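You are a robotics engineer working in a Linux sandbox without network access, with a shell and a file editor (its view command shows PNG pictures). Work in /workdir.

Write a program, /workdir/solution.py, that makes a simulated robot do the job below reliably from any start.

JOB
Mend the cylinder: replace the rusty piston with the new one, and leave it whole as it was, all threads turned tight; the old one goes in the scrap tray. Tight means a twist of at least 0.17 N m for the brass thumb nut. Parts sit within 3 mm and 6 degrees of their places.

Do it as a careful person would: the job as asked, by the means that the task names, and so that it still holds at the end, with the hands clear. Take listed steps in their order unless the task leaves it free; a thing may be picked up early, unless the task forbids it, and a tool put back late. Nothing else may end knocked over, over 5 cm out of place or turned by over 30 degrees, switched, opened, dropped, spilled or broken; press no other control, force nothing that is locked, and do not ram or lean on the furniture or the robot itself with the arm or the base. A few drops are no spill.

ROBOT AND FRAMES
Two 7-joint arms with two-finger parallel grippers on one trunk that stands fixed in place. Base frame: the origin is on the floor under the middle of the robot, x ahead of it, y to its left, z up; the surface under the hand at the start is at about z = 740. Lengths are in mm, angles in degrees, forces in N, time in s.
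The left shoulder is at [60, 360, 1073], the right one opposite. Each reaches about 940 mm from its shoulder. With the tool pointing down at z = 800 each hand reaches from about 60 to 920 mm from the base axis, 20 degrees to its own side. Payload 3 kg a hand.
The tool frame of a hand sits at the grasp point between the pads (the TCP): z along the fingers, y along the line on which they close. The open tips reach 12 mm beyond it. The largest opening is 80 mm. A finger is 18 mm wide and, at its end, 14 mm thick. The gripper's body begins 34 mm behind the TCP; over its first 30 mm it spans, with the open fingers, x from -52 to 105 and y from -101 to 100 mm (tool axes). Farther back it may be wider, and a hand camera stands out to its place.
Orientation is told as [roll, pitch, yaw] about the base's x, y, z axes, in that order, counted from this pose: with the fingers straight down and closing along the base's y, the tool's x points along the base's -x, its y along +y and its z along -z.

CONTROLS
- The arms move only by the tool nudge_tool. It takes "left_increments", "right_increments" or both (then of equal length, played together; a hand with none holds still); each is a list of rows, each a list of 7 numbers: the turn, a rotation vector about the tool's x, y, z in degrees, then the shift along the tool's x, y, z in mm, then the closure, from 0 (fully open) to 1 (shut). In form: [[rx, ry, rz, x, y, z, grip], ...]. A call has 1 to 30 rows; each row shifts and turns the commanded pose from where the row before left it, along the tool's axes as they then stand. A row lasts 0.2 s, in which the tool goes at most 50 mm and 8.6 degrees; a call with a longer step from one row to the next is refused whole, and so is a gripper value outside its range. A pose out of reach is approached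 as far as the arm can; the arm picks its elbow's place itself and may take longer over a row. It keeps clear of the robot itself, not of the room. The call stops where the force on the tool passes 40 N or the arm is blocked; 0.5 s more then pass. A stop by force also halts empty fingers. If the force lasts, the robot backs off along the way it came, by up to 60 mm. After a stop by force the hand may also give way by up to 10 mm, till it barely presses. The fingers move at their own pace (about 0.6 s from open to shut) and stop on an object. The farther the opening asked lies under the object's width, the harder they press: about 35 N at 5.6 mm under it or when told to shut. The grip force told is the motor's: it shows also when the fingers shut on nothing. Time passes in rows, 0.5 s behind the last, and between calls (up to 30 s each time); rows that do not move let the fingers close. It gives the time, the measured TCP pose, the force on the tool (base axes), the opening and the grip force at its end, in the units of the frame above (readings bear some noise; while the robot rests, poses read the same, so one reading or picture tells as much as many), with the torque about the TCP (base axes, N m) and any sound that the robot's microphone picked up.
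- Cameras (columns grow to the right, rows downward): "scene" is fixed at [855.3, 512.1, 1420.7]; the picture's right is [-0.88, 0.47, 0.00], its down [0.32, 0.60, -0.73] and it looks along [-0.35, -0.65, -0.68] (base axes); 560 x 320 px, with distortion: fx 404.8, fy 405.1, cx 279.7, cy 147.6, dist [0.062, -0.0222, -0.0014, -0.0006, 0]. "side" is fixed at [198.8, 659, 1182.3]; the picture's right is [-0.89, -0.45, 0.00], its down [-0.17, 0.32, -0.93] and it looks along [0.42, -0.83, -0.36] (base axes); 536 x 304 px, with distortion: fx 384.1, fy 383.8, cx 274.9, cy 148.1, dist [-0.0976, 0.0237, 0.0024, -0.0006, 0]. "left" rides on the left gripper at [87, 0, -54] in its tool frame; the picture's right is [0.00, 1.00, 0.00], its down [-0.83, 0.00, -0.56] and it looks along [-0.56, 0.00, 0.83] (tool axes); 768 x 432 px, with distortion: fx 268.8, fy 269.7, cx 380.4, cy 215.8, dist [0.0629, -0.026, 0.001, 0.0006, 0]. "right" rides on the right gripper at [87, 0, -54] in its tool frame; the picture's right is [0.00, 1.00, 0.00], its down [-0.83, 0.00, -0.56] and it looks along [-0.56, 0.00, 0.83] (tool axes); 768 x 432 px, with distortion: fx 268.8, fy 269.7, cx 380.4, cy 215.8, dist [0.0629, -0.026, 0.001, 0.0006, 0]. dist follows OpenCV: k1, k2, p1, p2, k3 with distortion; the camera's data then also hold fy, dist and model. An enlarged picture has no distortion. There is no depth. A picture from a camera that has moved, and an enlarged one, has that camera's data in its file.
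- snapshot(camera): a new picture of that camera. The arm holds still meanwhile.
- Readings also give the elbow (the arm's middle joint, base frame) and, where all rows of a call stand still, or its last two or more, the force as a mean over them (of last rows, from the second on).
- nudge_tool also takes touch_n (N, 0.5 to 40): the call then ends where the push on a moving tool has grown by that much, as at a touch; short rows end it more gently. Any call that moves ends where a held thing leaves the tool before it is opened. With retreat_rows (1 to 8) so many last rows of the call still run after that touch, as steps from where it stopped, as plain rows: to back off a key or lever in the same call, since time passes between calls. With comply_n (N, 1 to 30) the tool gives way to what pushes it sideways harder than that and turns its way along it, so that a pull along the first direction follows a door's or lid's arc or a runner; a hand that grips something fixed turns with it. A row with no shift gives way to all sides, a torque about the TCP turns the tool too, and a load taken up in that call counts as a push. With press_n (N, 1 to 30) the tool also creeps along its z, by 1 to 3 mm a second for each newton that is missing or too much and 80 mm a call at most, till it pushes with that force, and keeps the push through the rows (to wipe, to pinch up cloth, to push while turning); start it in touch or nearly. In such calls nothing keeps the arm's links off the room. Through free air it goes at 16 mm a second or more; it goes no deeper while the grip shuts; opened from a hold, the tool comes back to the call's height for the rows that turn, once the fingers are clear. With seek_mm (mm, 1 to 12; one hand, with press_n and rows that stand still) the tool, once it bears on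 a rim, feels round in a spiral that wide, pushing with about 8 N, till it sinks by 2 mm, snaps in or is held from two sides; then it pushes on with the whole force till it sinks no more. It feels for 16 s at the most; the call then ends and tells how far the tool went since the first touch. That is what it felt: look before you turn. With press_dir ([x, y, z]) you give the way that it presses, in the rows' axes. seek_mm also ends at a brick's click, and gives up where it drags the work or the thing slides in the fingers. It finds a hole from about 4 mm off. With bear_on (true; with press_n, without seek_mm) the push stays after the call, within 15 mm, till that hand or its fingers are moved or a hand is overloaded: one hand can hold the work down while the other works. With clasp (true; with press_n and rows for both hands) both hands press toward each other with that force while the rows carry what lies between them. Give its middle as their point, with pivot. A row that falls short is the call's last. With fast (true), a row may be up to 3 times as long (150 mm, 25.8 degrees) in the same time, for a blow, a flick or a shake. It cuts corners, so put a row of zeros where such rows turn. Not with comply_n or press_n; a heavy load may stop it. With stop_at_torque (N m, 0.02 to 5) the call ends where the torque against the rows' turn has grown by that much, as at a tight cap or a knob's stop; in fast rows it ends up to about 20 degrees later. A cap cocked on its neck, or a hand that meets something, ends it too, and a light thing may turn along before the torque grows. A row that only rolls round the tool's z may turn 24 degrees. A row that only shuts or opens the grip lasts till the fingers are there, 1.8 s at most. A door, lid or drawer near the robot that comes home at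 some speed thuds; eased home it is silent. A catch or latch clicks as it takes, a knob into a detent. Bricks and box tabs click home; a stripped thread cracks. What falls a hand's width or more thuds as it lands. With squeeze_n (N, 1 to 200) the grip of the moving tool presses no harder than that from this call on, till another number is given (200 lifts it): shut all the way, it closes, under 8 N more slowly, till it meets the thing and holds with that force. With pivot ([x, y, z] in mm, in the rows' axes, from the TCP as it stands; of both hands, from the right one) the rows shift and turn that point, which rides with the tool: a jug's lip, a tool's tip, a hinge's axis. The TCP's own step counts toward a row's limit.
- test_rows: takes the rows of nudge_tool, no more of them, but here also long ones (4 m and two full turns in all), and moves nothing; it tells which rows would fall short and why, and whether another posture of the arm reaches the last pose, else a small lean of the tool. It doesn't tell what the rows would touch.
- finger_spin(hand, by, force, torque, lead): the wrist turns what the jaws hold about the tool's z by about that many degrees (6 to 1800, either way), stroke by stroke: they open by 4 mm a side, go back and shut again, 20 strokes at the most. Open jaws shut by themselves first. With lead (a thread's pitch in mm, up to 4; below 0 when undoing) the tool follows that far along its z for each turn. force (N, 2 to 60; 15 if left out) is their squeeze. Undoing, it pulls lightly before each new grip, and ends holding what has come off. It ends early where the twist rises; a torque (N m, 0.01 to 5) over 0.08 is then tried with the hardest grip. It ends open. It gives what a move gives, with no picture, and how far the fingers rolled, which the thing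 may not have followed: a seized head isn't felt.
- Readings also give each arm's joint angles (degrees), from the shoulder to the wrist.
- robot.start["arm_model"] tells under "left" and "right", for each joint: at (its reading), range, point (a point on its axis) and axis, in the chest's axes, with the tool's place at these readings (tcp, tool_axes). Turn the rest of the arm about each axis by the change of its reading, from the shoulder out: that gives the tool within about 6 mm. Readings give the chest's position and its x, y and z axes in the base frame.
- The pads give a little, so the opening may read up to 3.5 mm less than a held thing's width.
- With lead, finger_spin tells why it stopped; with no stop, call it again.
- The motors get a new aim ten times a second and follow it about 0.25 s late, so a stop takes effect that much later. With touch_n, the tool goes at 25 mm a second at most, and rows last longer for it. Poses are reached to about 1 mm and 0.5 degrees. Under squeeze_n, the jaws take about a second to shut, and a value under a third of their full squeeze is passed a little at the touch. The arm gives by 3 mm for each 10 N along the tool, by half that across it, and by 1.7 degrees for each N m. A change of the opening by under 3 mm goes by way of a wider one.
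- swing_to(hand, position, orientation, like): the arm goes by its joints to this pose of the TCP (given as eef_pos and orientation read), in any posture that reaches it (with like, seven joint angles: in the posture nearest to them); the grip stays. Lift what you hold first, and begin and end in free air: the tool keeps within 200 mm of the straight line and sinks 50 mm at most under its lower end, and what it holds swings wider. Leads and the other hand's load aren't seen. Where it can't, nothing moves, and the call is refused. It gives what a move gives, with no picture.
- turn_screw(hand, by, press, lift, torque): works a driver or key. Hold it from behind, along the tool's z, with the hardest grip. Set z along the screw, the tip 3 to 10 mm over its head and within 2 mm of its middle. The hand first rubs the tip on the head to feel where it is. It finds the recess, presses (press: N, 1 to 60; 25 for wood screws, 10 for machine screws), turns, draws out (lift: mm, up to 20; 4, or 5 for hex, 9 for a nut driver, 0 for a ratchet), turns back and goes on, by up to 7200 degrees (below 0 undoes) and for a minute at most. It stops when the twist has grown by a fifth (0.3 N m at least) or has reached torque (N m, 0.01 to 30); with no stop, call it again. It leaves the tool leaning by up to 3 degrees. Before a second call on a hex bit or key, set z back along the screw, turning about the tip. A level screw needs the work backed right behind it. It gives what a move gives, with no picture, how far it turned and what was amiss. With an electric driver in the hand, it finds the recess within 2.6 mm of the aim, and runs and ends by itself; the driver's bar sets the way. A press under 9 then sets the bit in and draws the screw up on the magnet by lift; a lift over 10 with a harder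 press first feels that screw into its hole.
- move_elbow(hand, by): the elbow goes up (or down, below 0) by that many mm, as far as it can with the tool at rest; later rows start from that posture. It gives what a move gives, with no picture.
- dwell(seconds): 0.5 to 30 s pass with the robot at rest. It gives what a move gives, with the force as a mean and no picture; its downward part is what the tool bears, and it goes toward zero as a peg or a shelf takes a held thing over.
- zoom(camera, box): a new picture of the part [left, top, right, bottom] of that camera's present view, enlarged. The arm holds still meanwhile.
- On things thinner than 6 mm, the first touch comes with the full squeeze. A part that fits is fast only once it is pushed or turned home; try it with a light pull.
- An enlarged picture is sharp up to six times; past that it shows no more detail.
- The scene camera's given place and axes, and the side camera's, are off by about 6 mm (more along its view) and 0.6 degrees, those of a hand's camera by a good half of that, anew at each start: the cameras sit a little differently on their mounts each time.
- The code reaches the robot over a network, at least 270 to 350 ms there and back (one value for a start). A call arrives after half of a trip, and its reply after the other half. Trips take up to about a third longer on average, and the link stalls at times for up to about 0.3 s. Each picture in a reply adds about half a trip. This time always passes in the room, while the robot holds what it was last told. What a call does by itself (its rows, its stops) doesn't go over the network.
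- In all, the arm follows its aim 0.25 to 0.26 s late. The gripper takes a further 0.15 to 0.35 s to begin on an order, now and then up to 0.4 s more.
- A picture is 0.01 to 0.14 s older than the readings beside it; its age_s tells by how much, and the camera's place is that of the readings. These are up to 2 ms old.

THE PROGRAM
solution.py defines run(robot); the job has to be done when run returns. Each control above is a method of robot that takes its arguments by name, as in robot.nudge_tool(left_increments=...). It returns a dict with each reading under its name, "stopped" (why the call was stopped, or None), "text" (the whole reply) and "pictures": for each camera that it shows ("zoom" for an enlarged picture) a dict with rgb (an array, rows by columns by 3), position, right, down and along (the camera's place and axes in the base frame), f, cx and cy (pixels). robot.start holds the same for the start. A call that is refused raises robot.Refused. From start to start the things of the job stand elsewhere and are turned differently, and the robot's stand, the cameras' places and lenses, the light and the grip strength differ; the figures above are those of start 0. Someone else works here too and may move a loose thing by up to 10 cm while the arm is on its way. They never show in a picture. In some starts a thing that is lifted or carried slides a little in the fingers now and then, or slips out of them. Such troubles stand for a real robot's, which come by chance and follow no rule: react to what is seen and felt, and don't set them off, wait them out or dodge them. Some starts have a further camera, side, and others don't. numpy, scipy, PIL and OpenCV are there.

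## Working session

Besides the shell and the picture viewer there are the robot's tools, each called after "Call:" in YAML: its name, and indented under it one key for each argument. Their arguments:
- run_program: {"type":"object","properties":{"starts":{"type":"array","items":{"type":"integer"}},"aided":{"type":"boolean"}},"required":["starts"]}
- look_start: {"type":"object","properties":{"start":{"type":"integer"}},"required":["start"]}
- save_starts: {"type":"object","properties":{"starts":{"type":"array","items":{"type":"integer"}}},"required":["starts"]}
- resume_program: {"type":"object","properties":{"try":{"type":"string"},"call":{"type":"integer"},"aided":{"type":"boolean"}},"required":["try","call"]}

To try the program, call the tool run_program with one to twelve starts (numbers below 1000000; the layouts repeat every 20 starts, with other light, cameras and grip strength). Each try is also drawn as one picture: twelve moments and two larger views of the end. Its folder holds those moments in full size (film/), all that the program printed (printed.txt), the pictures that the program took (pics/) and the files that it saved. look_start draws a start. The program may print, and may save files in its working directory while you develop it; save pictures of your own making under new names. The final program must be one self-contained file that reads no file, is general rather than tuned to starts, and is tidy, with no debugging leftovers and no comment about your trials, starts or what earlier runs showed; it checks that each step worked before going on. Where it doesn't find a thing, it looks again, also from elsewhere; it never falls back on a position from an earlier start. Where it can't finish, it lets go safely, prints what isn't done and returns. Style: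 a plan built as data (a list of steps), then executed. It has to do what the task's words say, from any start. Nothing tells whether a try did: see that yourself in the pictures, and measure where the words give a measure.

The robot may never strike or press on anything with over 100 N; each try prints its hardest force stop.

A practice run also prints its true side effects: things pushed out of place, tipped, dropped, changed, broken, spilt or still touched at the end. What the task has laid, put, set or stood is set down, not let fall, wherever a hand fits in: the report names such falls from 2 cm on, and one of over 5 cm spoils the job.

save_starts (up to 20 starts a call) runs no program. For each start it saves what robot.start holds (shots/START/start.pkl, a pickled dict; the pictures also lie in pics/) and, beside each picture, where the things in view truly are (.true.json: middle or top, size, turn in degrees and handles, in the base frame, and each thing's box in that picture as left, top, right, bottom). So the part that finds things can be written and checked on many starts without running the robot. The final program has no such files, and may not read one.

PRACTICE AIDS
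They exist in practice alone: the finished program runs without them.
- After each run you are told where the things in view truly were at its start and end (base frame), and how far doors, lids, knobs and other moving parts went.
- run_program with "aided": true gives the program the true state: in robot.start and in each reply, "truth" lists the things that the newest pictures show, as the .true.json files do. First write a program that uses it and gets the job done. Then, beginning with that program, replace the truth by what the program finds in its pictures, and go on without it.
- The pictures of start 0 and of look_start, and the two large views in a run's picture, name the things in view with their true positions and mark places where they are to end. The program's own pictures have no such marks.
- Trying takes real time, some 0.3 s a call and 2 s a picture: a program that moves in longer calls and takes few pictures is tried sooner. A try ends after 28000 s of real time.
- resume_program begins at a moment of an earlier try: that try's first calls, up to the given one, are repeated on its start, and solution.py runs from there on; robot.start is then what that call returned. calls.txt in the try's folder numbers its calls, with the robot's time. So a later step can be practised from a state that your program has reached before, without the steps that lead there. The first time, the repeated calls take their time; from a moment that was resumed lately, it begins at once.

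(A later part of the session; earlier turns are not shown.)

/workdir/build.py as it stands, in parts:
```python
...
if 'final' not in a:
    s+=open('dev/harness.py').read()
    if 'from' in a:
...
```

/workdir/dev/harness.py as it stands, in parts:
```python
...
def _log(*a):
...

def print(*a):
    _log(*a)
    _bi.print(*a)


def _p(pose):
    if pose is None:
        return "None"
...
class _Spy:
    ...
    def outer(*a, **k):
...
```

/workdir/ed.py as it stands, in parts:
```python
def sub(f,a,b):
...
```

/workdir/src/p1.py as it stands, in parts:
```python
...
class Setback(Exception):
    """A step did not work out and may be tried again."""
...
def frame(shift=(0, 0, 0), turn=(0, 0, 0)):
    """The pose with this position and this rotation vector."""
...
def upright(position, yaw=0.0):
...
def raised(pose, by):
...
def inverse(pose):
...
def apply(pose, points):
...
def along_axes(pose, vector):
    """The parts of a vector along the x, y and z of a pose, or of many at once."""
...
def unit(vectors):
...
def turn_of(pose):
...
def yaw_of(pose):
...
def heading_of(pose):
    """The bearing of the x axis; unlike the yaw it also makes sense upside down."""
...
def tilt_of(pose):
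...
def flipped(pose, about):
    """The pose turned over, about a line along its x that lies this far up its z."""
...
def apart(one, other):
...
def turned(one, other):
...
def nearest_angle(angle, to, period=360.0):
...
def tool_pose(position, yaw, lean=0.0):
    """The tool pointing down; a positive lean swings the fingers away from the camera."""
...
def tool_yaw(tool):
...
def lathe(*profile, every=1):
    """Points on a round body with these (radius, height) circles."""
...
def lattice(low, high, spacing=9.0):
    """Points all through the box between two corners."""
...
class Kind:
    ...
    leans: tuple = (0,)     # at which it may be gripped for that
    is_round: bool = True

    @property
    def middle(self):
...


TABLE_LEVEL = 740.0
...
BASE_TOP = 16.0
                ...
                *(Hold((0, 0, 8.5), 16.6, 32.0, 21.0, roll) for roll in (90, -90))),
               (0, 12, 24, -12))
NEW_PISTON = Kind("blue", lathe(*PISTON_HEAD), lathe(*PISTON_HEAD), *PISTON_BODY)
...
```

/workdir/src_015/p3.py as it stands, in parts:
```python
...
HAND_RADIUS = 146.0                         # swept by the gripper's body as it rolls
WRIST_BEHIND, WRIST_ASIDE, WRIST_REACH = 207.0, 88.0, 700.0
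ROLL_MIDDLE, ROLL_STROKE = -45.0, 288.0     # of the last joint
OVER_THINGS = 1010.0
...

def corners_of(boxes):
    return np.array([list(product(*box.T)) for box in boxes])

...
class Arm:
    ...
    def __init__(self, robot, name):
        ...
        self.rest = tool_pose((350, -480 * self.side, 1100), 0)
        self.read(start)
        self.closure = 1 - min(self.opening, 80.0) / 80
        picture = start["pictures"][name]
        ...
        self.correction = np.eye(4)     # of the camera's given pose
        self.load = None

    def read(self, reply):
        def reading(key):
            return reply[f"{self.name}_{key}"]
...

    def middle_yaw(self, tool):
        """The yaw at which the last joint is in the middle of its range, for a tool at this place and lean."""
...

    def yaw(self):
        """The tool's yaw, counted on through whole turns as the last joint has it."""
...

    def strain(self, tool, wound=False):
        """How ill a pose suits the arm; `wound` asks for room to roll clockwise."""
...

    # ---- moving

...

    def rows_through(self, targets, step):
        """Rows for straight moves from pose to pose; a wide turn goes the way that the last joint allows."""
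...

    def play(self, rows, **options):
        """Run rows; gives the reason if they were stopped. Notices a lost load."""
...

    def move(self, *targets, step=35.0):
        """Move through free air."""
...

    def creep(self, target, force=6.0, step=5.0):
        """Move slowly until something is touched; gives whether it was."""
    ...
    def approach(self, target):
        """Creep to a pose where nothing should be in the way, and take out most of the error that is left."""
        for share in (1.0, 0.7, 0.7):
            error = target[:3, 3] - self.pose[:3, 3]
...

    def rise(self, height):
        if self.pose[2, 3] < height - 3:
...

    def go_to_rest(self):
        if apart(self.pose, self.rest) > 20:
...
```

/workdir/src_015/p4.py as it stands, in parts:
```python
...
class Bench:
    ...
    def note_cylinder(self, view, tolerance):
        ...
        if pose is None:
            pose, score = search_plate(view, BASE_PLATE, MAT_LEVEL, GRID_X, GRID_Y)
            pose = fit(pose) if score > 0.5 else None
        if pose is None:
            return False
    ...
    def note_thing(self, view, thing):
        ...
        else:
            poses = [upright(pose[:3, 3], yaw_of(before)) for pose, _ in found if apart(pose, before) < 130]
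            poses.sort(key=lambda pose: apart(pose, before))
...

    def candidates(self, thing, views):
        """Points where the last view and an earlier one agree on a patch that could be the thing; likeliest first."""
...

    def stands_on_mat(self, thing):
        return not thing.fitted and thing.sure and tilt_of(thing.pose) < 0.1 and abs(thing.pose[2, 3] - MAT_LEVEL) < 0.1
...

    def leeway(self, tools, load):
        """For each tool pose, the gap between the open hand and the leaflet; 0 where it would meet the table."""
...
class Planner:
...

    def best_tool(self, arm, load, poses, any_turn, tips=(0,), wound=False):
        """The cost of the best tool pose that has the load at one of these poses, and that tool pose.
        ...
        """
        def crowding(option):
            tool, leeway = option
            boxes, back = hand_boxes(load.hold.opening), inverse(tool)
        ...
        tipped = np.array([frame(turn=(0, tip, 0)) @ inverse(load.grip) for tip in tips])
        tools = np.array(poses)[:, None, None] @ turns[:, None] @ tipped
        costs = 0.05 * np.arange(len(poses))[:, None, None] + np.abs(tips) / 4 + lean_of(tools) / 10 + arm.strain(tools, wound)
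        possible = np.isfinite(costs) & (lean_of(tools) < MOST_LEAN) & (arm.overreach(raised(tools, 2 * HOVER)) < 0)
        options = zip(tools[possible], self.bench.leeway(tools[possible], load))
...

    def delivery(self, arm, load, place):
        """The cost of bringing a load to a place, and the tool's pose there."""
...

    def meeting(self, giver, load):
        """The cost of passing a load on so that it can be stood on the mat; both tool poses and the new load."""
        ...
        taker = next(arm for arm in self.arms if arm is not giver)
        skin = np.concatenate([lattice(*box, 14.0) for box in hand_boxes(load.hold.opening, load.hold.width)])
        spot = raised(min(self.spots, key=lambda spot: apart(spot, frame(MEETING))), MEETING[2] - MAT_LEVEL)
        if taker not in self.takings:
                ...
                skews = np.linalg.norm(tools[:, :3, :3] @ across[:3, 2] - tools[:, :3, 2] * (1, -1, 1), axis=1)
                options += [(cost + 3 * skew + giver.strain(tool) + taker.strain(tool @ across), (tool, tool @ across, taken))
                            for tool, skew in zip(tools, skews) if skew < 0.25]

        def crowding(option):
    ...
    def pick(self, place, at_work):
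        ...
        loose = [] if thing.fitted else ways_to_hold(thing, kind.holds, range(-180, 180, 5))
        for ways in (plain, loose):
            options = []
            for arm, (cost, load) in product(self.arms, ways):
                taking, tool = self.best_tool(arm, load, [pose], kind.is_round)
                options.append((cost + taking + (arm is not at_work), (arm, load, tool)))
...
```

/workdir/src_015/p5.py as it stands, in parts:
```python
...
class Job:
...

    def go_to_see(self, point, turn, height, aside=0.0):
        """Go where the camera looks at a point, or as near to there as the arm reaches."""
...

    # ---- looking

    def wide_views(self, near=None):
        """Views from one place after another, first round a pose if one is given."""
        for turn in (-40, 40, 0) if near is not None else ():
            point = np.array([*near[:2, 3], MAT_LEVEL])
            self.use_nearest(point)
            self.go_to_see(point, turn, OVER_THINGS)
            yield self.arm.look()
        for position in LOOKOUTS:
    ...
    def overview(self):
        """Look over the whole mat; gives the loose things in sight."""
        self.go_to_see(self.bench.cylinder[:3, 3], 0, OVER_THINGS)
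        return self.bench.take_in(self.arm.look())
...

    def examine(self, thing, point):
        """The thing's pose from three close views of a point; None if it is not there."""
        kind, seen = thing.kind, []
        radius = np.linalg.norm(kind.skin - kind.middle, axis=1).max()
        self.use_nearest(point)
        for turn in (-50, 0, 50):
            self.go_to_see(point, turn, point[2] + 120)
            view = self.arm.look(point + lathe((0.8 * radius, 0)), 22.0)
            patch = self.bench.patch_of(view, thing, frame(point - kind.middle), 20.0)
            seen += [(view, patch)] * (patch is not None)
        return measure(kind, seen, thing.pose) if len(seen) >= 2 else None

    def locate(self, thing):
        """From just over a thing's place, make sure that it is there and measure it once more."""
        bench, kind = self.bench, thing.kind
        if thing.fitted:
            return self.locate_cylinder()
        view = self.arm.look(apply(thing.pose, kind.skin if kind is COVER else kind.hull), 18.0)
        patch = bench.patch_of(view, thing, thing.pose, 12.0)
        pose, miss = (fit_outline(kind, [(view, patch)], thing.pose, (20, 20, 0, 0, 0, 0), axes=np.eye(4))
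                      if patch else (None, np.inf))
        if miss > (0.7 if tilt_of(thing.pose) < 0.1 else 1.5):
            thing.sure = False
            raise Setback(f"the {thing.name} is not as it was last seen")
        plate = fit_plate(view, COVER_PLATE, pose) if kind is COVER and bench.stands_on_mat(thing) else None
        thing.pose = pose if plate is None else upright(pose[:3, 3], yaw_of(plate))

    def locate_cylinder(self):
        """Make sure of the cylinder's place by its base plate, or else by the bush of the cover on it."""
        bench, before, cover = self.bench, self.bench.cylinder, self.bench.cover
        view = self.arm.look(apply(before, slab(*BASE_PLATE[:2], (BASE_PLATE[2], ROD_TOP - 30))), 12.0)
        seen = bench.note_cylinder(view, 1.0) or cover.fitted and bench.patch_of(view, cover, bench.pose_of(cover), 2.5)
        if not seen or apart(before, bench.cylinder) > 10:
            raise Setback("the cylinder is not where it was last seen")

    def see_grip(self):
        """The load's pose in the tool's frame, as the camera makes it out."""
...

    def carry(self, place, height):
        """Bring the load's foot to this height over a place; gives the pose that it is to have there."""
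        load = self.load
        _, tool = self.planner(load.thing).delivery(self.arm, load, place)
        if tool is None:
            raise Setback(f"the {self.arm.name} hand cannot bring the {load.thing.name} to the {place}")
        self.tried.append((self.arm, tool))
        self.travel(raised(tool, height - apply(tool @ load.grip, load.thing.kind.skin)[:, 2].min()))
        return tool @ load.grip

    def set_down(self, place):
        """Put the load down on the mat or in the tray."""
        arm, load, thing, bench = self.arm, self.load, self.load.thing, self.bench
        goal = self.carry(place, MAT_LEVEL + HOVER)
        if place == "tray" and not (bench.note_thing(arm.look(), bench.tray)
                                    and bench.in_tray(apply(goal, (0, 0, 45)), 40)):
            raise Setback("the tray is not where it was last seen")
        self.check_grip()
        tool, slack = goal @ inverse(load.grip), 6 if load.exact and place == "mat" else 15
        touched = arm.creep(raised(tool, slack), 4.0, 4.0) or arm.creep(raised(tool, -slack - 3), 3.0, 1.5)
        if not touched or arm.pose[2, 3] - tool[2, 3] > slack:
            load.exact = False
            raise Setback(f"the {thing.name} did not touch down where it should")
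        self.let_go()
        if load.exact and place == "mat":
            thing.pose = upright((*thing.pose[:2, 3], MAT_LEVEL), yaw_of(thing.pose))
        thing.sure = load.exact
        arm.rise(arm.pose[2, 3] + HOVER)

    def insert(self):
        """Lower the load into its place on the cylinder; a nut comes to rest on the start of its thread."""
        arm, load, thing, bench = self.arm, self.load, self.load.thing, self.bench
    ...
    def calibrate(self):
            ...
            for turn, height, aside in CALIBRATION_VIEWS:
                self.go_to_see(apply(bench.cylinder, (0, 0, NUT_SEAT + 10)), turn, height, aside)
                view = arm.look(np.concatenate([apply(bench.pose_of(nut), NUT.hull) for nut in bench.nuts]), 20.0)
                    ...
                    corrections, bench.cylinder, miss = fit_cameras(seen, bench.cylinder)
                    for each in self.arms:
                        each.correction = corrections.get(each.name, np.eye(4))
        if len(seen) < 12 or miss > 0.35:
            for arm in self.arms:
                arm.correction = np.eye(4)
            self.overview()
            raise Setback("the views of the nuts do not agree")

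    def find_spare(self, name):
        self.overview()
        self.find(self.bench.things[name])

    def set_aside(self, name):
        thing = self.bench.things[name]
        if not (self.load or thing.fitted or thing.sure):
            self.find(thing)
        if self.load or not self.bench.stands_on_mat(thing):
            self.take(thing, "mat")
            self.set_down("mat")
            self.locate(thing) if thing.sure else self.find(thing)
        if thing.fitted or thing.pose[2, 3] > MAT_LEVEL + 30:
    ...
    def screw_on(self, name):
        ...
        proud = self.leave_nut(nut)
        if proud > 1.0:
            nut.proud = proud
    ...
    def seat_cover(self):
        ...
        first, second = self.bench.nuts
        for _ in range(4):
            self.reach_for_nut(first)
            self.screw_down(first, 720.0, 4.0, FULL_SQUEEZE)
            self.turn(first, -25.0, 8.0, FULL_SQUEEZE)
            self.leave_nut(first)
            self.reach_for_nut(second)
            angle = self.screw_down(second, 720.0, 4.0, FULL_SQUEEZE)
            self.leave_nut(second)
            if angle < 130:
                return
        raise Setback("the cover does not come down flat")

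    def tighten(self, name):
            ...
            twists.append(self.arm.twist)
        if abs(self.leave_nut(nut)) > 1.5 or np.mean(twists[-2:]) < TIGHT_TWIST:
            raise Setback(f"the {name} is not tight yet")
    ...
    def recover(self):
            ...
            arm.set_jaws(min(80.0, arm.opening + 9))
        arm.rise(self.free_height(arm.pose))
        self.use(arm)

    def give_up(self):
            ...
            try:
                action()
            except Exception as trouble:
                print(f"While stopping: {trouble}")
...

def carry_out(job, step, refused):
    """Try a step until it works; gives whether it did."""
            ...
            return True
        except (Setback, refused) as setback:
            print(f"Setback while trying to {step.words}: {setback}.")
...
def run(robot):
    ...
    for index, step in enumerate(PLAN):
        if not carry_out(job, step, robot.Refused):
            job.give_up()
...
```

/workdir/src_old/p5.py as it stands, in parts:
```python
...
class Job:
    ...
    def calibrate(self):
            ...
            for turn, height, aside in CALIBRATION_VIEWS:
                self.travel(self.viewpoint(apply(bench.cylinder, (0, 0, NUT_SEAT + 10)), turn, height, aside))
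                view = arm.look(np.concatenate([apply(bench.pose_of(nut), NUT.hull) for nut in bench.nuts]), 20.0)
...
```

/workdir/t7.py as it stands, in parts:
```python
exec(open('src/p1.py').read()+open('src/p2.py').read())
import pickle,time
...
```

```bash
cd /workdir && python3 - <<'E'
from ed import sub
def cut(f,a,b,new):
    s=open(f).read(); assert s.count(a)==1 and s.count(b)==1,(f,a,s.count(a),b,s.count(b)); i,j=s.index(a),s.index(b); assert i<j
    open(f,'w').write(s[:i]+new+s[j:])
f='src/p1.py'
sub(f,'''    is_round: bool = True
''','''    play: float = 8.0       # how far it can slide in the fingers and still be held
    is_round: bool = True
''')
sub(f,'''               (0, 12, 24, -12))''','''               (0, 12, 24, -12), 30.0)''')

f='src/p3.py'
sub(f,'''WRIST_BEHIND, WRIST_ASIDE, WRIST_REACH = 207.0, 88.0, 700.0
''','''WRIST_BEHIND, WRIST_ASIDE = 207.0, 88.0     # from the TCP
UPPER_ARM, FOREARM, FOREARM_KINK = 327.0, 393.0, np.radians(12.1)
WRIST_NEAR, WRIST_REACH = 275.0, 700.0      # from the shoulder
LEAST_BEND = 10.0                           # a straighter wrist flips over
''')
sub(f,'''def corners_of(boxes):''','''def hand_points(opening, closing_to=None, spacing=9.0):
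    return np.concatenate([lattice(*box, spacing) for box in hand_boxes(opening, closing_to)])


def corners_of(boxes):''')
sub(f,'''        self.read(start)
        self.closure''','''        self.easy_joints = start[f"{name}_joint angles"]
        self.read(start)
        self.closure''')
sub(f,'''        self.load = None

    def read(''','''        self.load = None
        self.stuck = False              # whether its posture has held up a move

    def read(''')
cut(f,'    def middle_yaw(self, tool):','    def yaw(self):','''    def forearm(self, tool):
        """The forearm's direction with the elbow up, and by how many degrees the wrist or elbow is then cramped."""
        z = tool[..., :3, 2]
        hub = tool[..., :3, 3] - WRIST_BEHIND * z - self.shoulder
        aside = unit(np.cross(z, np.cross(unit(hub * (1, 1, 0)) - (0, 0, 0.6), z)))
        wrist = hub - WRIST_ASIDE * aside
        span = np.linalg.norm(wrist, axis=-1, keepdims=True)
        fold = np.arccos(np.clip((FOREARM ** 2 + span ** 2 - UPPER_ARM ** 2) / (2 * FOREARM * span), -1, 1))
        pitch = np.arcsin(wrist[..., 2:] / span) - fold - FOREARM_KINK
        forearm = np.cos(pitch) * unit(wrist * (1, 1, 0)) + np.sin(pitch) * (0, 0, 1)
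        bend = np.degrees(np.arcsin(np.clip((forearm * aside).sum(-1), -1, 1)))
        return forearm, np.maximum(LEAST_BEND - bend, (WRIST_NEAR - span[..., 0]) / 5)

    def middle_yaw(self, tool):
        """The yaw at which the last joint is in the middle of its range, for a tool at this place and lean."""
        x, y, _ = along_axes(tool, np.cross(self.forearm(tool)[0], tool[..., :3, 2]))
        yaw = tool_yaw(tool) + np.degrees(np.arctan2(x, y))
        return nearest_angle(yaw, self.bearing(tool[..., :3, 3])) - self.side * ROLL_MIDDLE

''')
cut(f,'    def strain(self, tool, wound=False):','    # ---- moving','''    def strain(self, tool, wound=0.0):
        """How ill a pose suits the arm, which is best wound this far back from the middle of its clockwise roll."""
        roll = nearest_angle(tool_yaw(tool) - self.middle_yaw(tool), 0)
        overreach, cramp = self.overreach(tool), self.forearm(tool)[1]
        return np.where((overreach > 0) | (cramp > 0) | (abs(roll) > max(130, wound + 6)), np.inf,
                        abs(roll - wound) / 120 + np.maximum(0, overreach + 50) / 40 + np.maximum(0, cramp + 12) / 8)

    def within_reach(self, tool):
        """A high, upright pose, shifted to or from the shoulder as far as the arm needs."""
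        while self.overreach(tool) > 0 or self.forearm(tool)[1] > 0:
            tool = frame(unit((self.shoulder - tool[:3, 3]) * (1, 1, 0)) * 5 * np.sign(self.overreach(tool))) @ tool
        return tool

''')
cut(f,'    def rows_through(self, targets, step):','    def play(self, rows, **options):','''    def path(self, targets, step):
        """Poses a row apart on straight moves through the targets; a wide turn goes the way that the last joint allows."""
        poses, first = [self.pose], self.yaw()
        for target in targets:
            here = poses[-1]
            last = nearest_angle(tool_yaw(target), first)
            if abs(last - first) > 10:
                last = nearest_angle(last, self.middle_yaw(target))
            lean = frame(turn=(0, 0, -first)) @ here
            change = turn_of(inverse(lean) @ frame(turn=(0, 0, -last)) @ target)
            angle = abs(last - first) + np.linalg.norm(change)
            count = max(1, int(np.ceil(max(apart(here, target) / step, angle / 8))))
            for share in np.arange(1, count + 1) / count:
                pose = frame(turn=(0, 0, first + share * (last - first))) @ lean @ frame(turn=share * change)
                pose[:3, 3] = here[:3, 3] + share * (target[:3, 3] - here[:3, 3])
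                poses.append(pose)
            first = last
        return poses

    def rows_through(self, targets, step):
        poses = self.path(targets, step)
        steps = [inverse(a) @ b for a, b in zip(poses, poses[1:])]
        return [self.row(turn_of(s), s[:3, 3]) for s in steps]

''')
cut(f,'    def move(self, *targets, step=35.0):','    def creep(self','''    def glide(self, targets, step=35.0):
        """Move through free air."""
        stopped = self.play(self.rows_through(targets, step))
        if stopped or apart(self.pose, targets[-1]) > 12 or turned(self.pose, targets[-1]) > 8:
            self.stuck = True
            raise Setback(f"the {self.name} arm did not get where it was going")

    def move(self, *targets, step=35.0):
        """Move through free air, with a pause at each corner so that it is not cut."""
        self.glide(np.repeat(targets, 2, axis=0)[:-1], step)

''')
cut(f,'''        for share in (1.0, 0.7, 0.7):''','''    def rise(self, height):''','''        for _ in range(4):
            error = target[:3, 3] - self.pose[:3, 3]
            way = np.linalg.norm(error * (1, 1, 0.6))
            if way < 1.0 and turned(self.pose, target) < 1.0:
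                break
            short = 14 * unit(error) if way > 15 else 0.3 * error * (way < 4)
            if self.creep(frame(-short) @ target):
                if apart(self.pose, target) > 3:
                    raise Setback(f"something is in the way of the {self.name} hand")
                break

''')
sub(f,'''    def go_to_rest(self):''','''    def unknot(self):
        """Leave a bad posture: elbow up, hand up, and then by the joints to the rest pose."""
        self.stuck = False
        self.read(self.robot.move_elbow(hand=self.name, by=150))
        self.rise(OVER_THINGS)
        self.read(self.robot.swing_to(hand=self.name, position=self.rest[:3, 3].tolist(), orientation=[0, 0, 0],
                                      like=list(self.easy_joints)))

    def go_to_rest(self):''')

f='src/p4.py'
sub(f,'''            pose, score = search_plate(view, BASE_PLATE, MAT_LEVEL, GRID_X, GRID_Y)
            pose = fit(pose) if score > 0.5 else None
''','''            pose = search_plate(view, BASE_PLATE, GRID_X, GRID_Y)
            pose = None if pose is None else fit(pose)
''')
sub(f,'poses = [upright(pose[:3, 3], yaw_of(before)) for pose, _ in found','poses = [upright(pose[:3, 3], heading_of(before)) for pose, _ in found')
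cut(f,'    def candidates(self, thing, views):','    def stands_on_mat(','''    def cover_on_its_back(self, view, near, within):
        """The cover's pose near a point, taking it that its bush is hidden underneath; None if no plate shows there."""
        span = np.arange(-within - 70, within + 70, 2.0)
        pose = search_plate(view, COVER_PLATE, near[0] + span, near[1] + span, [apply(self.cylinder, CYLINDER_SKIN)])
        if pose is not None and np.linalg.norm((pose[:3, 3] - near)[:2]) < within:
            return flipped(pose, COVER.holds[0].centre[2])
        return None

    def candidates(self, thing, views):
        """Points where the last view and an earlier one agree on a patch that could be the thing; likeliest first."""
        kind, points = thing.kind, []
        *earlier, last = [[(view, patch) for patch in view.patches(kind.colour, view.at_height((0, 0), MAT_LEVEL),
                                                                   self.look_alikes(thing))] for view in views]
        for pair in product(sum(earlier, []), last):
            if apart(pair[0][0].pose, pair[1][0].pose) > 50:
                point = crossing(pair)
                matches = [view.match(patch, kind, frame(point - kind.middle)) for view, patch in pair]
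                beyond = self.beyond_mat(point)
                if (all(distance < 3 + kind.middle[2] / 4 and 0.2 < share < 2.5 for distance, share in matches)
                        and beyond < 200 and TABLE_LEVEL - 10 < point[2] < MAT_LEVEL + (170 if beyond < 0 else 45)):
                    points.append(point)
        if thing.pose is None:
            return sorted(points, key=self.beyond_mat)
        plate = self.cover_on_its_back(views[-1], thing.pose[:3, 3], 250.0) if kind is COVER and earlier else None
        return (sorted(points, key=lambda point: np.linalg.norm((point - thing.pose[:3, 3])[:2]))
                + ([] if plate is None else [plate[:3, 3]]))

    def sight_gap(self, thing, point, eye):
        """How narrowly the line of sight to a thing at a point misses the others."""
        offsets = columns(self.obstacles(thing)) - point
        return np.linalg.norm(np.cross(offsets[offsets[:, 2] > 0], unit(eye - point)), axis=1).min(initial=np.inf)

    def settle(self, thing, pose):
        """Record a measured pose, made exact where the thing rests level or sits on the cylinder."""
        if thing.kind is COVER and pose[:3, 0] @ thing.pose[:3, 0] < 0:
            pose = pose @ frame(turn=(0, 0, 180))
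        offset = (inverse(self.cylinder @ thing.seat) @ pose)[:3, 3]
        thing.pose, thing.sure = pose, True
        if tilt_of(pose) < 10 and np.hypot(*offset[:2]) < 4 and offset[2] < thing.entry:
            thing.fitted, thing.proud = True, max(offset[2], 0.0)
        elif not 5 < tilt_of(pose) < 175:
            pose = upright(pose[:3, 3], heading_of(pose)) @ frame(turn=(180 * (tilt_of(pose) > 90), 0, 0))
            foot = apply(pose, thing.kind.skin)[:, 2].min()
            levels = (TABLE_LEVEL, MAT_LEVEL + TRAY_FLOOR * self.in_tray(pose[:3, 3]), MAT_LEVEL + BASE_TOP)
            thing.pose = raised(pose, next((level - foot for level in levels if abs(level + 0.7 - foot) < 2.2), 0.0))

''')
sub(f,'''    def leeway(self, tools, load):''','''    def clear_heights(self, tools, load):
        """For each tool pose, the lowest height at which hand and load pass over everything, even if the load slides."""
        def cells(points):
            return tuple(np.clip(np.round((points[:, :2] - GRID[0, 0, :2]) / CELL), 0, np.subtract(GRID.shape[:2], 1)).astype(int).T)

        relief = np.clip(MAT_LEVEL - self.before_leaflet(GRID) / np.tan(LEAFLET_SLOPE), MAT_LEVEL + 12, LEAFLET_TOP)
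        obstacles = self.obstacles(load.thing)
        np.maximum.at(relief, cells(obstacles), obstacles[:, 2])
        relief = cv2.dilate(relief, np.ones((7, 7))) + 10
        skin = apply(load.grip, load.thing.kind.skin)
        body = np.r_[hand_points(load.hold.width), skin, skin + (0, 0, load.thing.kind.play)]
        placed = (apply(tool, body) for tool in tools)
        return np.array([tool[2, 3] + (relief[cells(points)] - points[:, 2]).max() for tool, points in zip(tools, placed)])

    def leeway(self, tools, load):''')
cut(f,'    def best_tool(self, arm','        def crowding(option):\n            tool, leeway','''    def best_tool(self, arm, load, poses, any_turn, tips=(0,), wound=0.0, near=None):
        """The cost of the best tool pose that has the load at one of these poses, and that tool pose.

        The load may be tipped about its y by any of the angles `tips`. Turning away from the pose `near` costs extra.
        """
''')
sub(f,'''        possible = np.isfinite(costs)''','''        if near is not None:
            costs += abs(nearest_angle(tool_yaw(tools) - tool_yaw(near), 0)) / 80
        possible = np.isfinite(costs)''')
cut(f,'    def delivery(self, arm, load, place):','    def meeting(self','''    def delivery(self, arm, load, place, near=None):
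        """The cost of bringing a load to a place, and the tool's pose there."""
        kind = self.thing.kind
        if place == "other hand":
            return self.meeting(arm, load)
        if place == "cylinder":
            wound = ROLL_STROKE / 2 * (kind is NUT)
            return self.best_tool(arm, load, self.goals(place) * load.exact, kind.is_round, wound=wound, near=None if wound else near)
        tips = (0, -12, 12) if place == "mat" and not load.exact else (0,)
        return self.best_tool(arm, load, self.goals(place), True, tips, near=near)

''')
sub(f,'''        tools = np.array(poses)[:, None, None] @ turns[:, None] @ tipped''','''        tools = np.reshape(poses, (-1, 1, 1, 4, 4)) @ turns[:, None] @ tipped''')
sub(f,'''        skin = np.concatenate([lattice(*box, 14.0) for box in hand_boxes(load.hold.opening, load.hold.width)])
''','''        skin = hand_points(load.hold.opening, load.hold.width, 14.0)
''')
sub(f,'''                options += [(cost + 3 * skew + giver.strain(tool) + taker.strain(tool @ across), (tool, tool @ across, taken))
                            for tool, skew in zip(tools, skews) if skew < 0.25]
''','''                tools, skews = tools[skews < 0.25], skews[skews < 0.25]
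                costs = cost + tilt_of(across) / 30 + 3 * skews + giver.strain(tools) + taker.strain(tools @ across)
                options += [(total, (tool, tool @ across, taken)) for total, tool in zip(costs, tools)]
''')
sub(f,'''        for ways in (plain, loose):
            options = []''','''        wound = 100.0 * (kind is NUT and place == "cylinder")
        for ways in (plain, loose):
            options = []''')
sub(f,'''self.best_tool(arm, load, [pose], kind.is_round)''','''self.best_tool(arm, load, [pose], kind.is_round, wound=wound * load.exact)''')

f='src/p5.py'
cut(f,'    def go_to_see(self, point','    # ---- looking','''    def skim(self, target):
        """Carry the load to a pose or over it, no higher than it must be to pass the things on its way."""
        arm = self.arm
        path = arm.path([raised(target, arm.pose[2, 3] - target[2, 3])], 20.0)
        least = self.bench.clear_heights(path, self.load)
        least[[0, -1]] = np.maximum(least[[0, -1]], (arm.pose[2, 3], target[2, 3]))
        hill = np.minimum(np.maximum.accumulate(least), np.maximum.accumulate(least[::-1])[::-1])
        rows_off = abs(np.subtract.outer(range(len(path)), range(len(path))))
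        ramps = (hill - 22.0 * np.maximum(rows_off - 1, 0)).max(1)
        arm.glide([raised(pose, height - pose[2, 3])
                   for pose, height in zip([path[0], *path, path[-1]], [ramps[0], *ramps, least[-1]])], 31.0)

    def viewpoint(self, point, turn, height, aside=0.0):
        """The tool pose from which the camera looks at a point, or as near to that as the arm reaches."""
        arm = self.arm
        tool = tool_pose((0, 0, height), arm.bearing(point) + turn)
        for _ in range(2):
            camera = tool @ arm.mount
            aim = camera[:3, 3] + camera[:3, 2] * (point[2] - camera[2, 3]) / camera[2, 2]
            tool[:2, 3] += (point - aim + aside * tool[:3, 1])[:2]
            tool[2, 3] = max(height, self.free_height(tool))
        return arm.within_reach(tool)

''')
sub(f,'''        for turn in (-40, 40, 0) if near is not None else ():
            point = np.array([*near[:2, 3], MAT_LEVEL])
            self.use_nearest(point)
            self.go_to_see(point, turn, OVER_THINGS)
''','''        for turn in (-40, 40, 0, -90, 90, 150) if near is not None else ():
            point = np.array([*near[:2, 3], MAT_LEVEL])
            self.use_nearest(point)
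            self.travel(self.viewpoint(point, turn * self.arm.side, OVER_THINGS))
''')
sub(f,'''        self.go_to_see(self.bench.cylinder[:3, 3], 0, OVER_THINGS)''','''        self.travel(self.viewpoint(self.bench.cylinder[:3, 3], 0, OVER_THINGS))''')
sub(f,'''                self.go_to_see(apply(bench.cylinder, (0, 0, NUT_SEAT + 10)), turn, height, aside)''','''                self.travel(self.viewpoint(apply(bench.cylinder, (0, 0, NUT_SEAT + 10)), turn, height, aside))''')
cut(f,'    def examine(self, thing, point):','    def locate_cylinder(self):','''    def examine(self, thing, point):
        """The thing's pose from the three clearest close views of a point; None if it is not there."""
        bench, kind, views = self.bench, thing.kind, []
        radius = np.linalg.norm(kind.skin - kind.middle, axis=1).max()
        self.use_nearest(point)
        tools = [self.viewpoint(point, turn * self.arm.side, point[2] + 120) for turn in (-50, 0, 50, 90, -90, 130, 170)]
        tools.sort(key=lambda tool: -min(16.0, bench.sight_gap(thing, point, (tool @ self.arm.mount)[:3, 3])))
        for tool in tools[:3]:
            self.travel(tool)
            views.append(self.arm.look(point + lathe((0.8 * radius, 0)), 22.0))
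        seen = [(view, bench.patch_of(view, thing, frame(point - kind.middle), 20.0)) for view in views]
        seen = [(view, patch) for view, patch in seen if patch]
        if kind is COVER and not seen:
            plates = [pose for pose in (bench.cover_on_its_back(view, point, 12.0) for view in views) if pose is not None]
            return plates[1] if len(plates) >= 2 else None
        return measure(kind, seen) if len(seen) >= 2 else None

    def locate(self, thing):
        """From just over a thing's place, make sure that it is there and measure it once more."""
        bench, kind, pose = self.bench, thing.kind, None
        if thing.fitted:
            return self.locate_cylinder()
        view = self.arm.look(apply(thing.pose, kind.skin if kind is COVER else kind.hull), 18.0)
        if kind is COVER and tilt_of(thing.pose) > 170:
            plate = bench.cover_on_its_back(view, thing.pose[:3, 3], 12.0)
            pose = None if plate is None else frame((plate - thing.pose)[:3, 3]) @ thing.pose
        elif patch := bench.patch_of(view, thing, thing.pose, 12.0):
            pose, miss = fit_outline(kind, [(view, patch)], thing.pose, (20, 20, 0, 0, 0, 0), axes=np.eye(4))
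            pose = pose if miss < (0.7 if tilt_of(pose) < 0.1 else 1.5) else None
        if pose is None:
            thing.sure = False
            raise Setback(f"the {thing.name} is not as it was last seen")
        plate = fit_plate(view, COVER_PLATE, pose) if kind is COVER and bench.stands_on_mat(thing) else None
        thing.pose = pose if plate is None else upright(pose[:3, 3], yaw_of(plate))

''')
cut(f,'    def carry(self, place, height):','    def insert(self):','''    def carry(self, place, height):
        """Bring the load's foot at least to this height over a place; gives the pose that it is to have there."""
        load = self.load
        _, tool = self.planner(load.thing).delivery(self.arm, load, place, self.arm.pose)
        if tool is None:
            raise Setback(f"the {self.arm.name} hand cannot bring the {load.thing.name} to the {place}")
        self.tried.append((self.arm, tool))
        self.skim(raised(tool, height - apply(tool @ load.grip, load.thing.kind.skin)[:, 2].min()))
        return tool @ load.grip

    def set_down(self, place):
        """Put the load down on the mat or in the tray."""
        arm, load, thing, bench = self.arm, self.load, self.load.thing, self.bench
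        goal = self.carry(place, MAT_LEVEL)
        if place == "tray" and not (bench.note_thing(arm.look(), bench.tray)
                                    and bench.in_tray(apply(goal, (0, 0, 45)), 40)):
            raise Setback("the tray is not where it was last seen")
        self.check_grip()
        tool = goal @ inverse(load.grip)
        touched = arm.creep(raised(tool, 10), 4.0, 4.0) or arm.creep(raised(tool, -18), 3.0, 1.5)
        early = arm.pose[2, 3] - tool[2, 3]
        load.exact = load.exact and touched and place == "mat" and early < 6
        if not touched or early > thing.kind.play + 7:
            raise Setback(f"the {thing.name} did not touch down where it should")
        self.let_go()
        if load.exact:
            thing.pose = upright((*thing.pose[:2, 3], MAT_LEVEL), yaw_of(thing.pose))
        thing.sure = load.exact
        arm.rise(arm.pose[2, 3] + HOVER)

''')
sub(f,'        if proud > 1.0:','        if proud > 2.0:')
sub(f,'if abs(self.leave_nut(nut)) > 1.5 or','if abs(self.leave_nut(nut)) > 2.5 or')
cut(f,'''        arm.rise(self.free_height(arm.pose))
        self.use(arm)
''','''            try:
                action()''','''        for each in self.arms:
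            if each.stuck:
                each.unknot()
        arm.rise(self.free_height(arm.pose))
        self.use(arm)

    def put_load_away(self):
        """Stand the load on the mat, or failing that lower it on to whatever is under it."""
        try:
            if self.load:
                self.set_down("mat")
        finally:
            if self.load:
                self.arm.creep(raised(self.arm.pose, TABLE_LEVEL - self.arm.pose[2, 3]), 4.0, 3.0)
                self.let_go()

    def give_up(self):
        """Put down whatever is held and take the hands away."""
        for action in (self.recover, self.put_load_away, self.stand_clear):
''')
sub(f,'def carry_out(job, step, refused):','def carry_out(job, step):')
sub(f,'        except (Setback, refused) as setback:','        except Exception as setback:')
sub(f,'carry_out(job, step, robot.Refused)','carry_out(job, step)')

f='dev/harness.py'
sub(f,'carry_out(job, step, robot.Refused)','carry_out(job, step)')
sub(f,'''def print(*a):
    _log(*a)
''','''def print(*a):
    import sys
    if sys.exc_info()[0] not in (None, Setback):
        _bi.print("BUG", _tb.format_exc()[-700:])
        _log(_tb.format_exc())
    _log(*a)
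''')
E
python3 build.py; cat t10.py; cat dev/e6.py
```

```text
1905 lines
# offline planner test
import time,pickle,numpy as np
exec(open('solution.py').read())
class R: pass
def mk(s):
    r=R(); r.start=pickle.load(open(f'shots/{s}/start.pkl','rb')); job=Job(r)
    from truth import truth
    b=job.bench
    for t in truth(s):
        n=t['name']
        if n=='demonstration cylinder': b.cylinder=upright((*t['centre'][:2],MAT_LEVEL),t['yaw'])
        if n=='scrap tray': b.tray.pose=upright((*t['centre'][:2],MAT_LEVEL),t['yaw'])
        if n=='new piston': b.things[n].pose=upright((*t['centre'][:2],MAT_LEVEL),0)
        if n=='cylinder service board':
            b.mat=upright((*t['centre'][:2],MAT_LEVEL),t['yaw']+90); b.mat_half=np.array([158,398.])
    b.mat_seen=(b.beyond_mat(GRID)<0).astype(np.uint8)
    return job
def show(job,thing,place):
    t=time.time(); pl=job.planner(thing); c=pl.pick(place,job.arms[0])
    print(thing.name,place,f'{time.time()-t:.1f}s', c and (c[0].name,_p(c[2]),_ld(c[1])))
    if c:
        for to in (place,'mat','other hand'):
            cost,r=pl.delivery(c[0],c[1],to)
            if r is not None:
                print('     ',to,round(cost,2),_p(r) if to!='other hand' else (_p(r[0]),r[0][:3,2],_p(r[1]),r[1][:3,2],_ld(r[2]))); break
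if __name__=='__main__':
  for s in (0,1,15,19):
    job=mk(s); b=job.bench; T=b.things; print('==',s)
    p=T['new piston']
    if s in (15,19):
        c=np.array((751,163,778) if s==15 else (753,-40,778.)); ax=np.array([np.sin(np.radians(62)),0,np.cos(np.radians(62))])
        p.pose=lying(c-38.5*ax,NEW_PISTON,0,62)
    for n in ('first nut','second nut','cover','rusty piston'):
        show(job,T[n],'tray' if 'rusty' in n else 'mat'); T[n].fitted=False
        T[n].pose=job.planner(T[n]).goals('tray' if 'rusty' in n else 'mat')[0]
    show(job,p,'cylinder')
    if s==0:
        for yaw in (0,90,200):
            p.pose=lying((560,-100,752+19.5),NEW_PISTON,yaw,98); show(job,p,'cylinder')
        p.pose=upright((600,180,752)); 
        r=T['rusty piston']; r.pose=lying((560,-100,752+14),RUSTY_PISTON,30,98); show(job,r,'tray'); r.pose=b.tray.pose
    p.fitted=True
    for n in ('cover','first nut','second nut'):
        if s==0:
            keep=T[n].pose
            T[n].pose=keep@frame((0,0,26 if n=='cover' else 15),(0,180,0)); show(job,T[n],'cylinder')
            if n=='first nut': T[n].pose=lying(keep[:3,3]+(0,0,12.4),NUT,20,90); show(job,T[n],'cylinder')
            T[n].pose=keep
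        show(job,T[n],'cylinder'); T[n].fitted=True


def _after(job):
    for way in (1, -1):
        for nut in job.bench.nuts:
            print("PROBE", nut.name, way)
            job.reach_for_fitted(nut)
            arm = job.arm
            arm.set_jaws(0, squeeze_n=FULL_SQUEEZE)
            y0, out = arm.yaw(), []
            for i in range(10):
                arm.play(arm.roll_rows(1.5 * way, 1.5) + [arm.row()])
                out.append(f"{y0 - arm.yaw():.1f}:{arm.twist:.2f}")
            print("CURVE", nut.name, way, *out)
            job.let_go_of(nut)
            job.measure_height(nut)


_OPT["after"] = _after
```

```bash
cd /workdir; ls; wc -l src/*.py; cat src/p1.py
```

```text
build.py
dev
ed.py
mont.py
my
pics
pv.py
pv2.py
runs
shots
solution.py
src
src_012
src_015
src_old
start0
t1.py
t10.py
t11.py
t12.py
t13.py
t14.py
t15.py
t16.py
t17.py
t18.py
t19.py
t2.py
t20.py
t21.py
t3.py
t4.py
t5.py
t6.py
t7.py
t8.py
t9.py
truth.py
  234 src/p1.py
  344 src/p2.py
  245 src/p3.py
  361 src/p4.py
  570 src/p5.py
 1754 total
"""Mend the demonstration cylinder: swap its rusty piston for the new one.

The hand cameras are calibrated on the thumb nuts, every part is looked at
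just before it is gripped or fitted, and every step checks its own result.
Lengths are in mm, angles in degrees; a pose is a 4 x 4 matrix in the base frame.
"""
from dataclasses import dataclass, replace
from itertools import product

import cv2
import numpy as np
from scipy.ndimage import map_coordinates
from scipy.optimize import least_squares
from scipy.spatial import KDTree
from scipy.spatial.transform import Rotation


class Setback(Exception):
    """A step did not work out and may be tried again."""


# ---------------------------------------------------------------- geometry

def frame(shift=(0, 0, 0), turn=(0, 0, 0)):
    """The pose with this position and this rotation vector."""
    pose = np.eye(4)
    pose[:3, :3] = cv2.Rodrigues(np.radians(np.array(turn, float)))[0]
    pose[:3, 3] = shift
    return pose


def upright(position, yaw=0.0):
    return frame(position, (0, 0, yaw))


def raised(pose, by):
    return frame((0, 0, by)) @ pose


def inverse(pose):
    return np.linalg.inv(pose)


def apply(pose, points):
    return np.asarray(points, float) @ pose[:3, :3].T + pose[:3, 3]


def along_axes(pose, vector):
    """The parts of a vector along the x, y and z of a pose, or of many at once."""
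    return np.einsum("...i,...ij->j...", vector, pose[..., :3, :3])


def unit(vectors):
    return vectors / np.linalg.norm(vectors, axis=-1, keepdims=True)


def turn_of(pose):
    return np.degrees(Rotation.from_matrix(pose[:3, :3]).as_rotvec())


def yaw_of(pose):
    return np.degrees(np.arctan2(pose[..., 1, 0] - pose[..., 0, 1], pose[..., 0, 0] + pose[..., 1, 1]))


def heading_of(pose):
    """The bearing of the x axis; unlike the yaw it also makes sense upside down."""
    return np.degrees(np.arctan2(pose[1, 0], pose[0, 0]))


def tilt_of(pose):
    return np.degrees(np.arccos(np.clip(pose[..., 2, 2], -1, 1)))


def flipped(pose, about):
    """The pose turned over, about a line along its x that lies this far up its z."""
    return pose @ frame((0, 0, 2 * about), (180, 0, 0))


def apart(one, other):
    return np.linalg.norm(one[:3, 3] - other[:3, 3])


def turned(one, other):
    return np.linalg.norm(turn_of(inverse(one) @ other))


def nearest_angle(angle, to, period=360.0):
    return angle + period * np.round((to - angle) / period)


FINGERS_DOWN = np.diag([-1.0, 1.0, -1.0, 1.0])
TURNS = np.array([frame(turn=(0, 0, yaw)) for yaw in range(0, 360, 15)])


def tool_pose(position, yaw, lean=0.0):
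    """The tool pointing down; a positive lean swings the fingers away from the camera."""
    return upright(position, yaw) @ frame(turn=(0, -lean, 0)) @ FINGERS_DOWN


def tool_yaw(tool):
    return yaw_of(tool @ FINGERS_DOWN)


def lean_of(tool):
    return 180 - tilt_of(tool)


def withdrawn(tool, by):
    return tool @ frame((0, 0, -by))


COMPASS = np.array([[np.cos(a), np.sin(a)] for a in np.radians(np.arange(0, 360, 5))])


def lathe(*profile, every=1):
    """Points on a round body with these (radius, height) circles."""
    ring = COMPASS[::every]
    return np.concatenate([np.c_[r * ring, np.full(len(ring), z)] for r, z in profile])


def slab(half_x, half_y, heights, corner=0.0):
    """Points on a box with rounded upright edges."""
    ring = np.sign(COMPASS + 1e-9) * [half_x - corner, half_y - corner] + corner * COMPASS
    return np.concatenate([np.c_[ring, np.full(len(ring), z)] for z in heights])


def lattice(low, high, spacing=9.0):
    """Points all through the box between two corners."""
    return np.array(list(product(*(np.linspace(a, b, int(np.ceil((b - a) / spacing)) + 1) for a, b in zip(low, high)))))


def sheet(half_x, half_y, height):
    return lattice((-half_x, -half_y, height), (half_x, half_y, height))


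# ---------------------------------------------------------------- the things of the job

@dataclass(frozen=True)
class Hold:
    """A place on a thing for the pads."""
    centre: tuple
    width: float
    opening: float      # of the jaws on their way to it
    short: float = 0.0  # the TCP stops this far short of the centre
    roll: float = 0.0   # about the thing's x; at 0 the jaws close along its y

    def grip(self, yaw, lean):
        """The thing's pose in the frame of a tool that holds it here."""
        return inverse(withdrawn(frame(self.centre, (self.roll, 0, 0)) @ tool_pose((0, 0, 0), yaw, lean), self.short))


@dataclass(frozen=True, eq=False)
class Kind:
    """A sort of thing; its origin is the middle of its foot."""
    colour: str
    hull: np.ndarray        # its coloured patch stays inside the outline of these points
    core: np.ndarray        # and covers the outline of these
    skin: np.ndarray        # points all over it, for a hand to miss
    holds: tuple = ()       # the first is the one for fitting it
    leans: tuple = (0,)     # at which it may be gripped for that
    play: float = 8.0       # how far it can slide in the fingers and still be held
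    is_round: bool = True

    @property
    def middle(self):
        return (self.hull.min(0) + self.hull.max(0)) / 2


TABLE_LEVEL = 740.0
MAT_LEVEL = TABLE_LEVEL + 12.0
LEAFLET_GAP, LEAFLET_SLOPE, LEAFLET_TOP = 20.0, np.radians(26), 1005.0  # it leans back from behind the mat
TRAY_HALF, TRAY_FLOOR = np.array([80.0, 60.0]), 4.0
BASE_PLATE = (80.0, 60.0, 14.5)     # half x, half y and height of the edges of the bare metal faces
COVER_PLATE = (58.0, 25.0, 20.0)
BASE_TOP = 16.0
STUD_OFFSET = 44.0                  # from the bore's axis, along the cylinder's x
PISTON_SEAT, COVER_SEAT, NUT_SEAT = 34.0, 76.0, 96.0
BARREL_TOP, STUD_TOP, ROD_TOP = 82.0, 107.0, 128.0
THREAD_LENGTH, THREAD_PITCH = 6.08, 1.0

CYLINDER_SKIN = np.concatenate([sheet(*BASE_PLATE[:2], BASE_TOP), sheet(58, 25, PISTON_SEAT), sheet(8, 45, PISTON_SEAT),
                                lathe((25.0, BARREL_TOP), (12.0, BARREL_TOP), every=4),
                                *(lathe((3.0, STUD_TOP), every=18) + (side * STUD_OFFSET, 0, 0) for side in (-1, 1))])

NUT_RIM = ((11.8, 15.0), (12.4, 14.2))
NUT = Kind("brass", lathe(*NUT_RIM, (12.4, 4.0), (7.5, 0.0)), lathe(*NUT_RIM),
           lathe((7.5, 0.0), (12.4, 3.5), (12.4, 15.0), (4.0, 15.0), every=6),
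           (Hold((0, 0, 9.25), 24.4, 33.0, 5.75), *(Hold((0, 0, z), 24.4, 33.0, 7.5) for z in (12.0, 7.0)),
            *(Hold((0, 0, 7.5), 14.6, 26.0, 8.0, roll) for roll in (90, -90))))

BUSH_RIM = ((11.0, 26.0), (11.6, 25.2))
COVER = Kind("brass", lathe(*BUSH_RIM, (11.6, 20.0)), lathe(*BUSH_RIM),
             np.r_[sheet(*COVER_PLATE), sheet(*COVER_PLATE[:2], 6.0), lathe((19.5, 0.0), (11.6, 26.0), every=6)],
             (*(Hold((x, 0, 13.0), 49.6, 68.0, 8.0) for x in (0, 27, -27)),
              *(Hold((x, 0, 13.0), 13.6, 32.0, 5.0, roll) for x in (34, -34) for roll in (90, -90))), is_round=False)

PISTON_HEAD = ((18.8, 0.0), (19.5, 0.8), (19.5, 16.2), (18.8, 17.0))
PISTON_ROD = tuple((6.0, z) for z in range(24, 95, 10))
PISTON_BODY = (lathe((19.5, 0.0), (19.5, 17.0), (12.0, 17.0), *PISTON_ROD, every=6),
               (Hold((0, 0, 72.0), 11.4, 34.0), Hold((0, 0, 39.0), 11.4, 30.0, 2.5),
                *(Hold((0, 0, 8.5), 38.6, 58.0, short) for short in (1.0, 6.0)),
                *(Hold((0, 0, 8.5), 16.6, 32.0, 21.0, roll) for roll in (90, -90))),
               (0, 12, 24, -12), 30.0)
NEW_PISTON = Kind("blue", lathe(*PISTON_HEAD), lathe(*PISTON_HEAD), *PISTON_BODY)
RUSTY_PISTON = Kind("rust", lathe(*PISTON_HEAD, (6.0, 80.0)), lathe(*PISTON_HEAD, (6.0, 80.0)), *PISTON_BODY)

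TRAY_SHELL = np.r_[slab(*TRAY_HALF - 3, (0,), 10), slab(*TRAY_HALF, (30,), 10)]
TRAY = Kind("red", TRAY_SHELL, TRAY_SHELL,
            np.r_[sheet(*TRAY_HALF, TRAY_FLOOR), [p for p in sheet(*TRAY_HALF, 30) if (abs(p[:2]) == TRAY_HALF).any()]],
            is_round=False)


@dataclass(eq=False)
class Thing:
    name: str
    kind: Kind
    seat: np.ndarray = None     # its place in the cylinder's frame
    entry: float = 0.0          # how far over that place it first meets the cylinder
    fitted: bool = False        # whether it is on the cylinder
    proud: float = 0.0          # how far over its place it then sits
    pose: np.ndarray = None     # where it was last seen while loose
    sure: bool = False          # whether that pose was measured from close by


@dataclass(eq=False)
class Load:
    """One way to have a thing in the fingers."""
    thing: Thing
    hold: Hold
    grip: np.ndarray            # the thing's pose in the tool's frame
    exact: bool = False         # whether that is known well enough to fit the thing
    seen: np.ndarray = None     # the same pose as the camera last made it out
```

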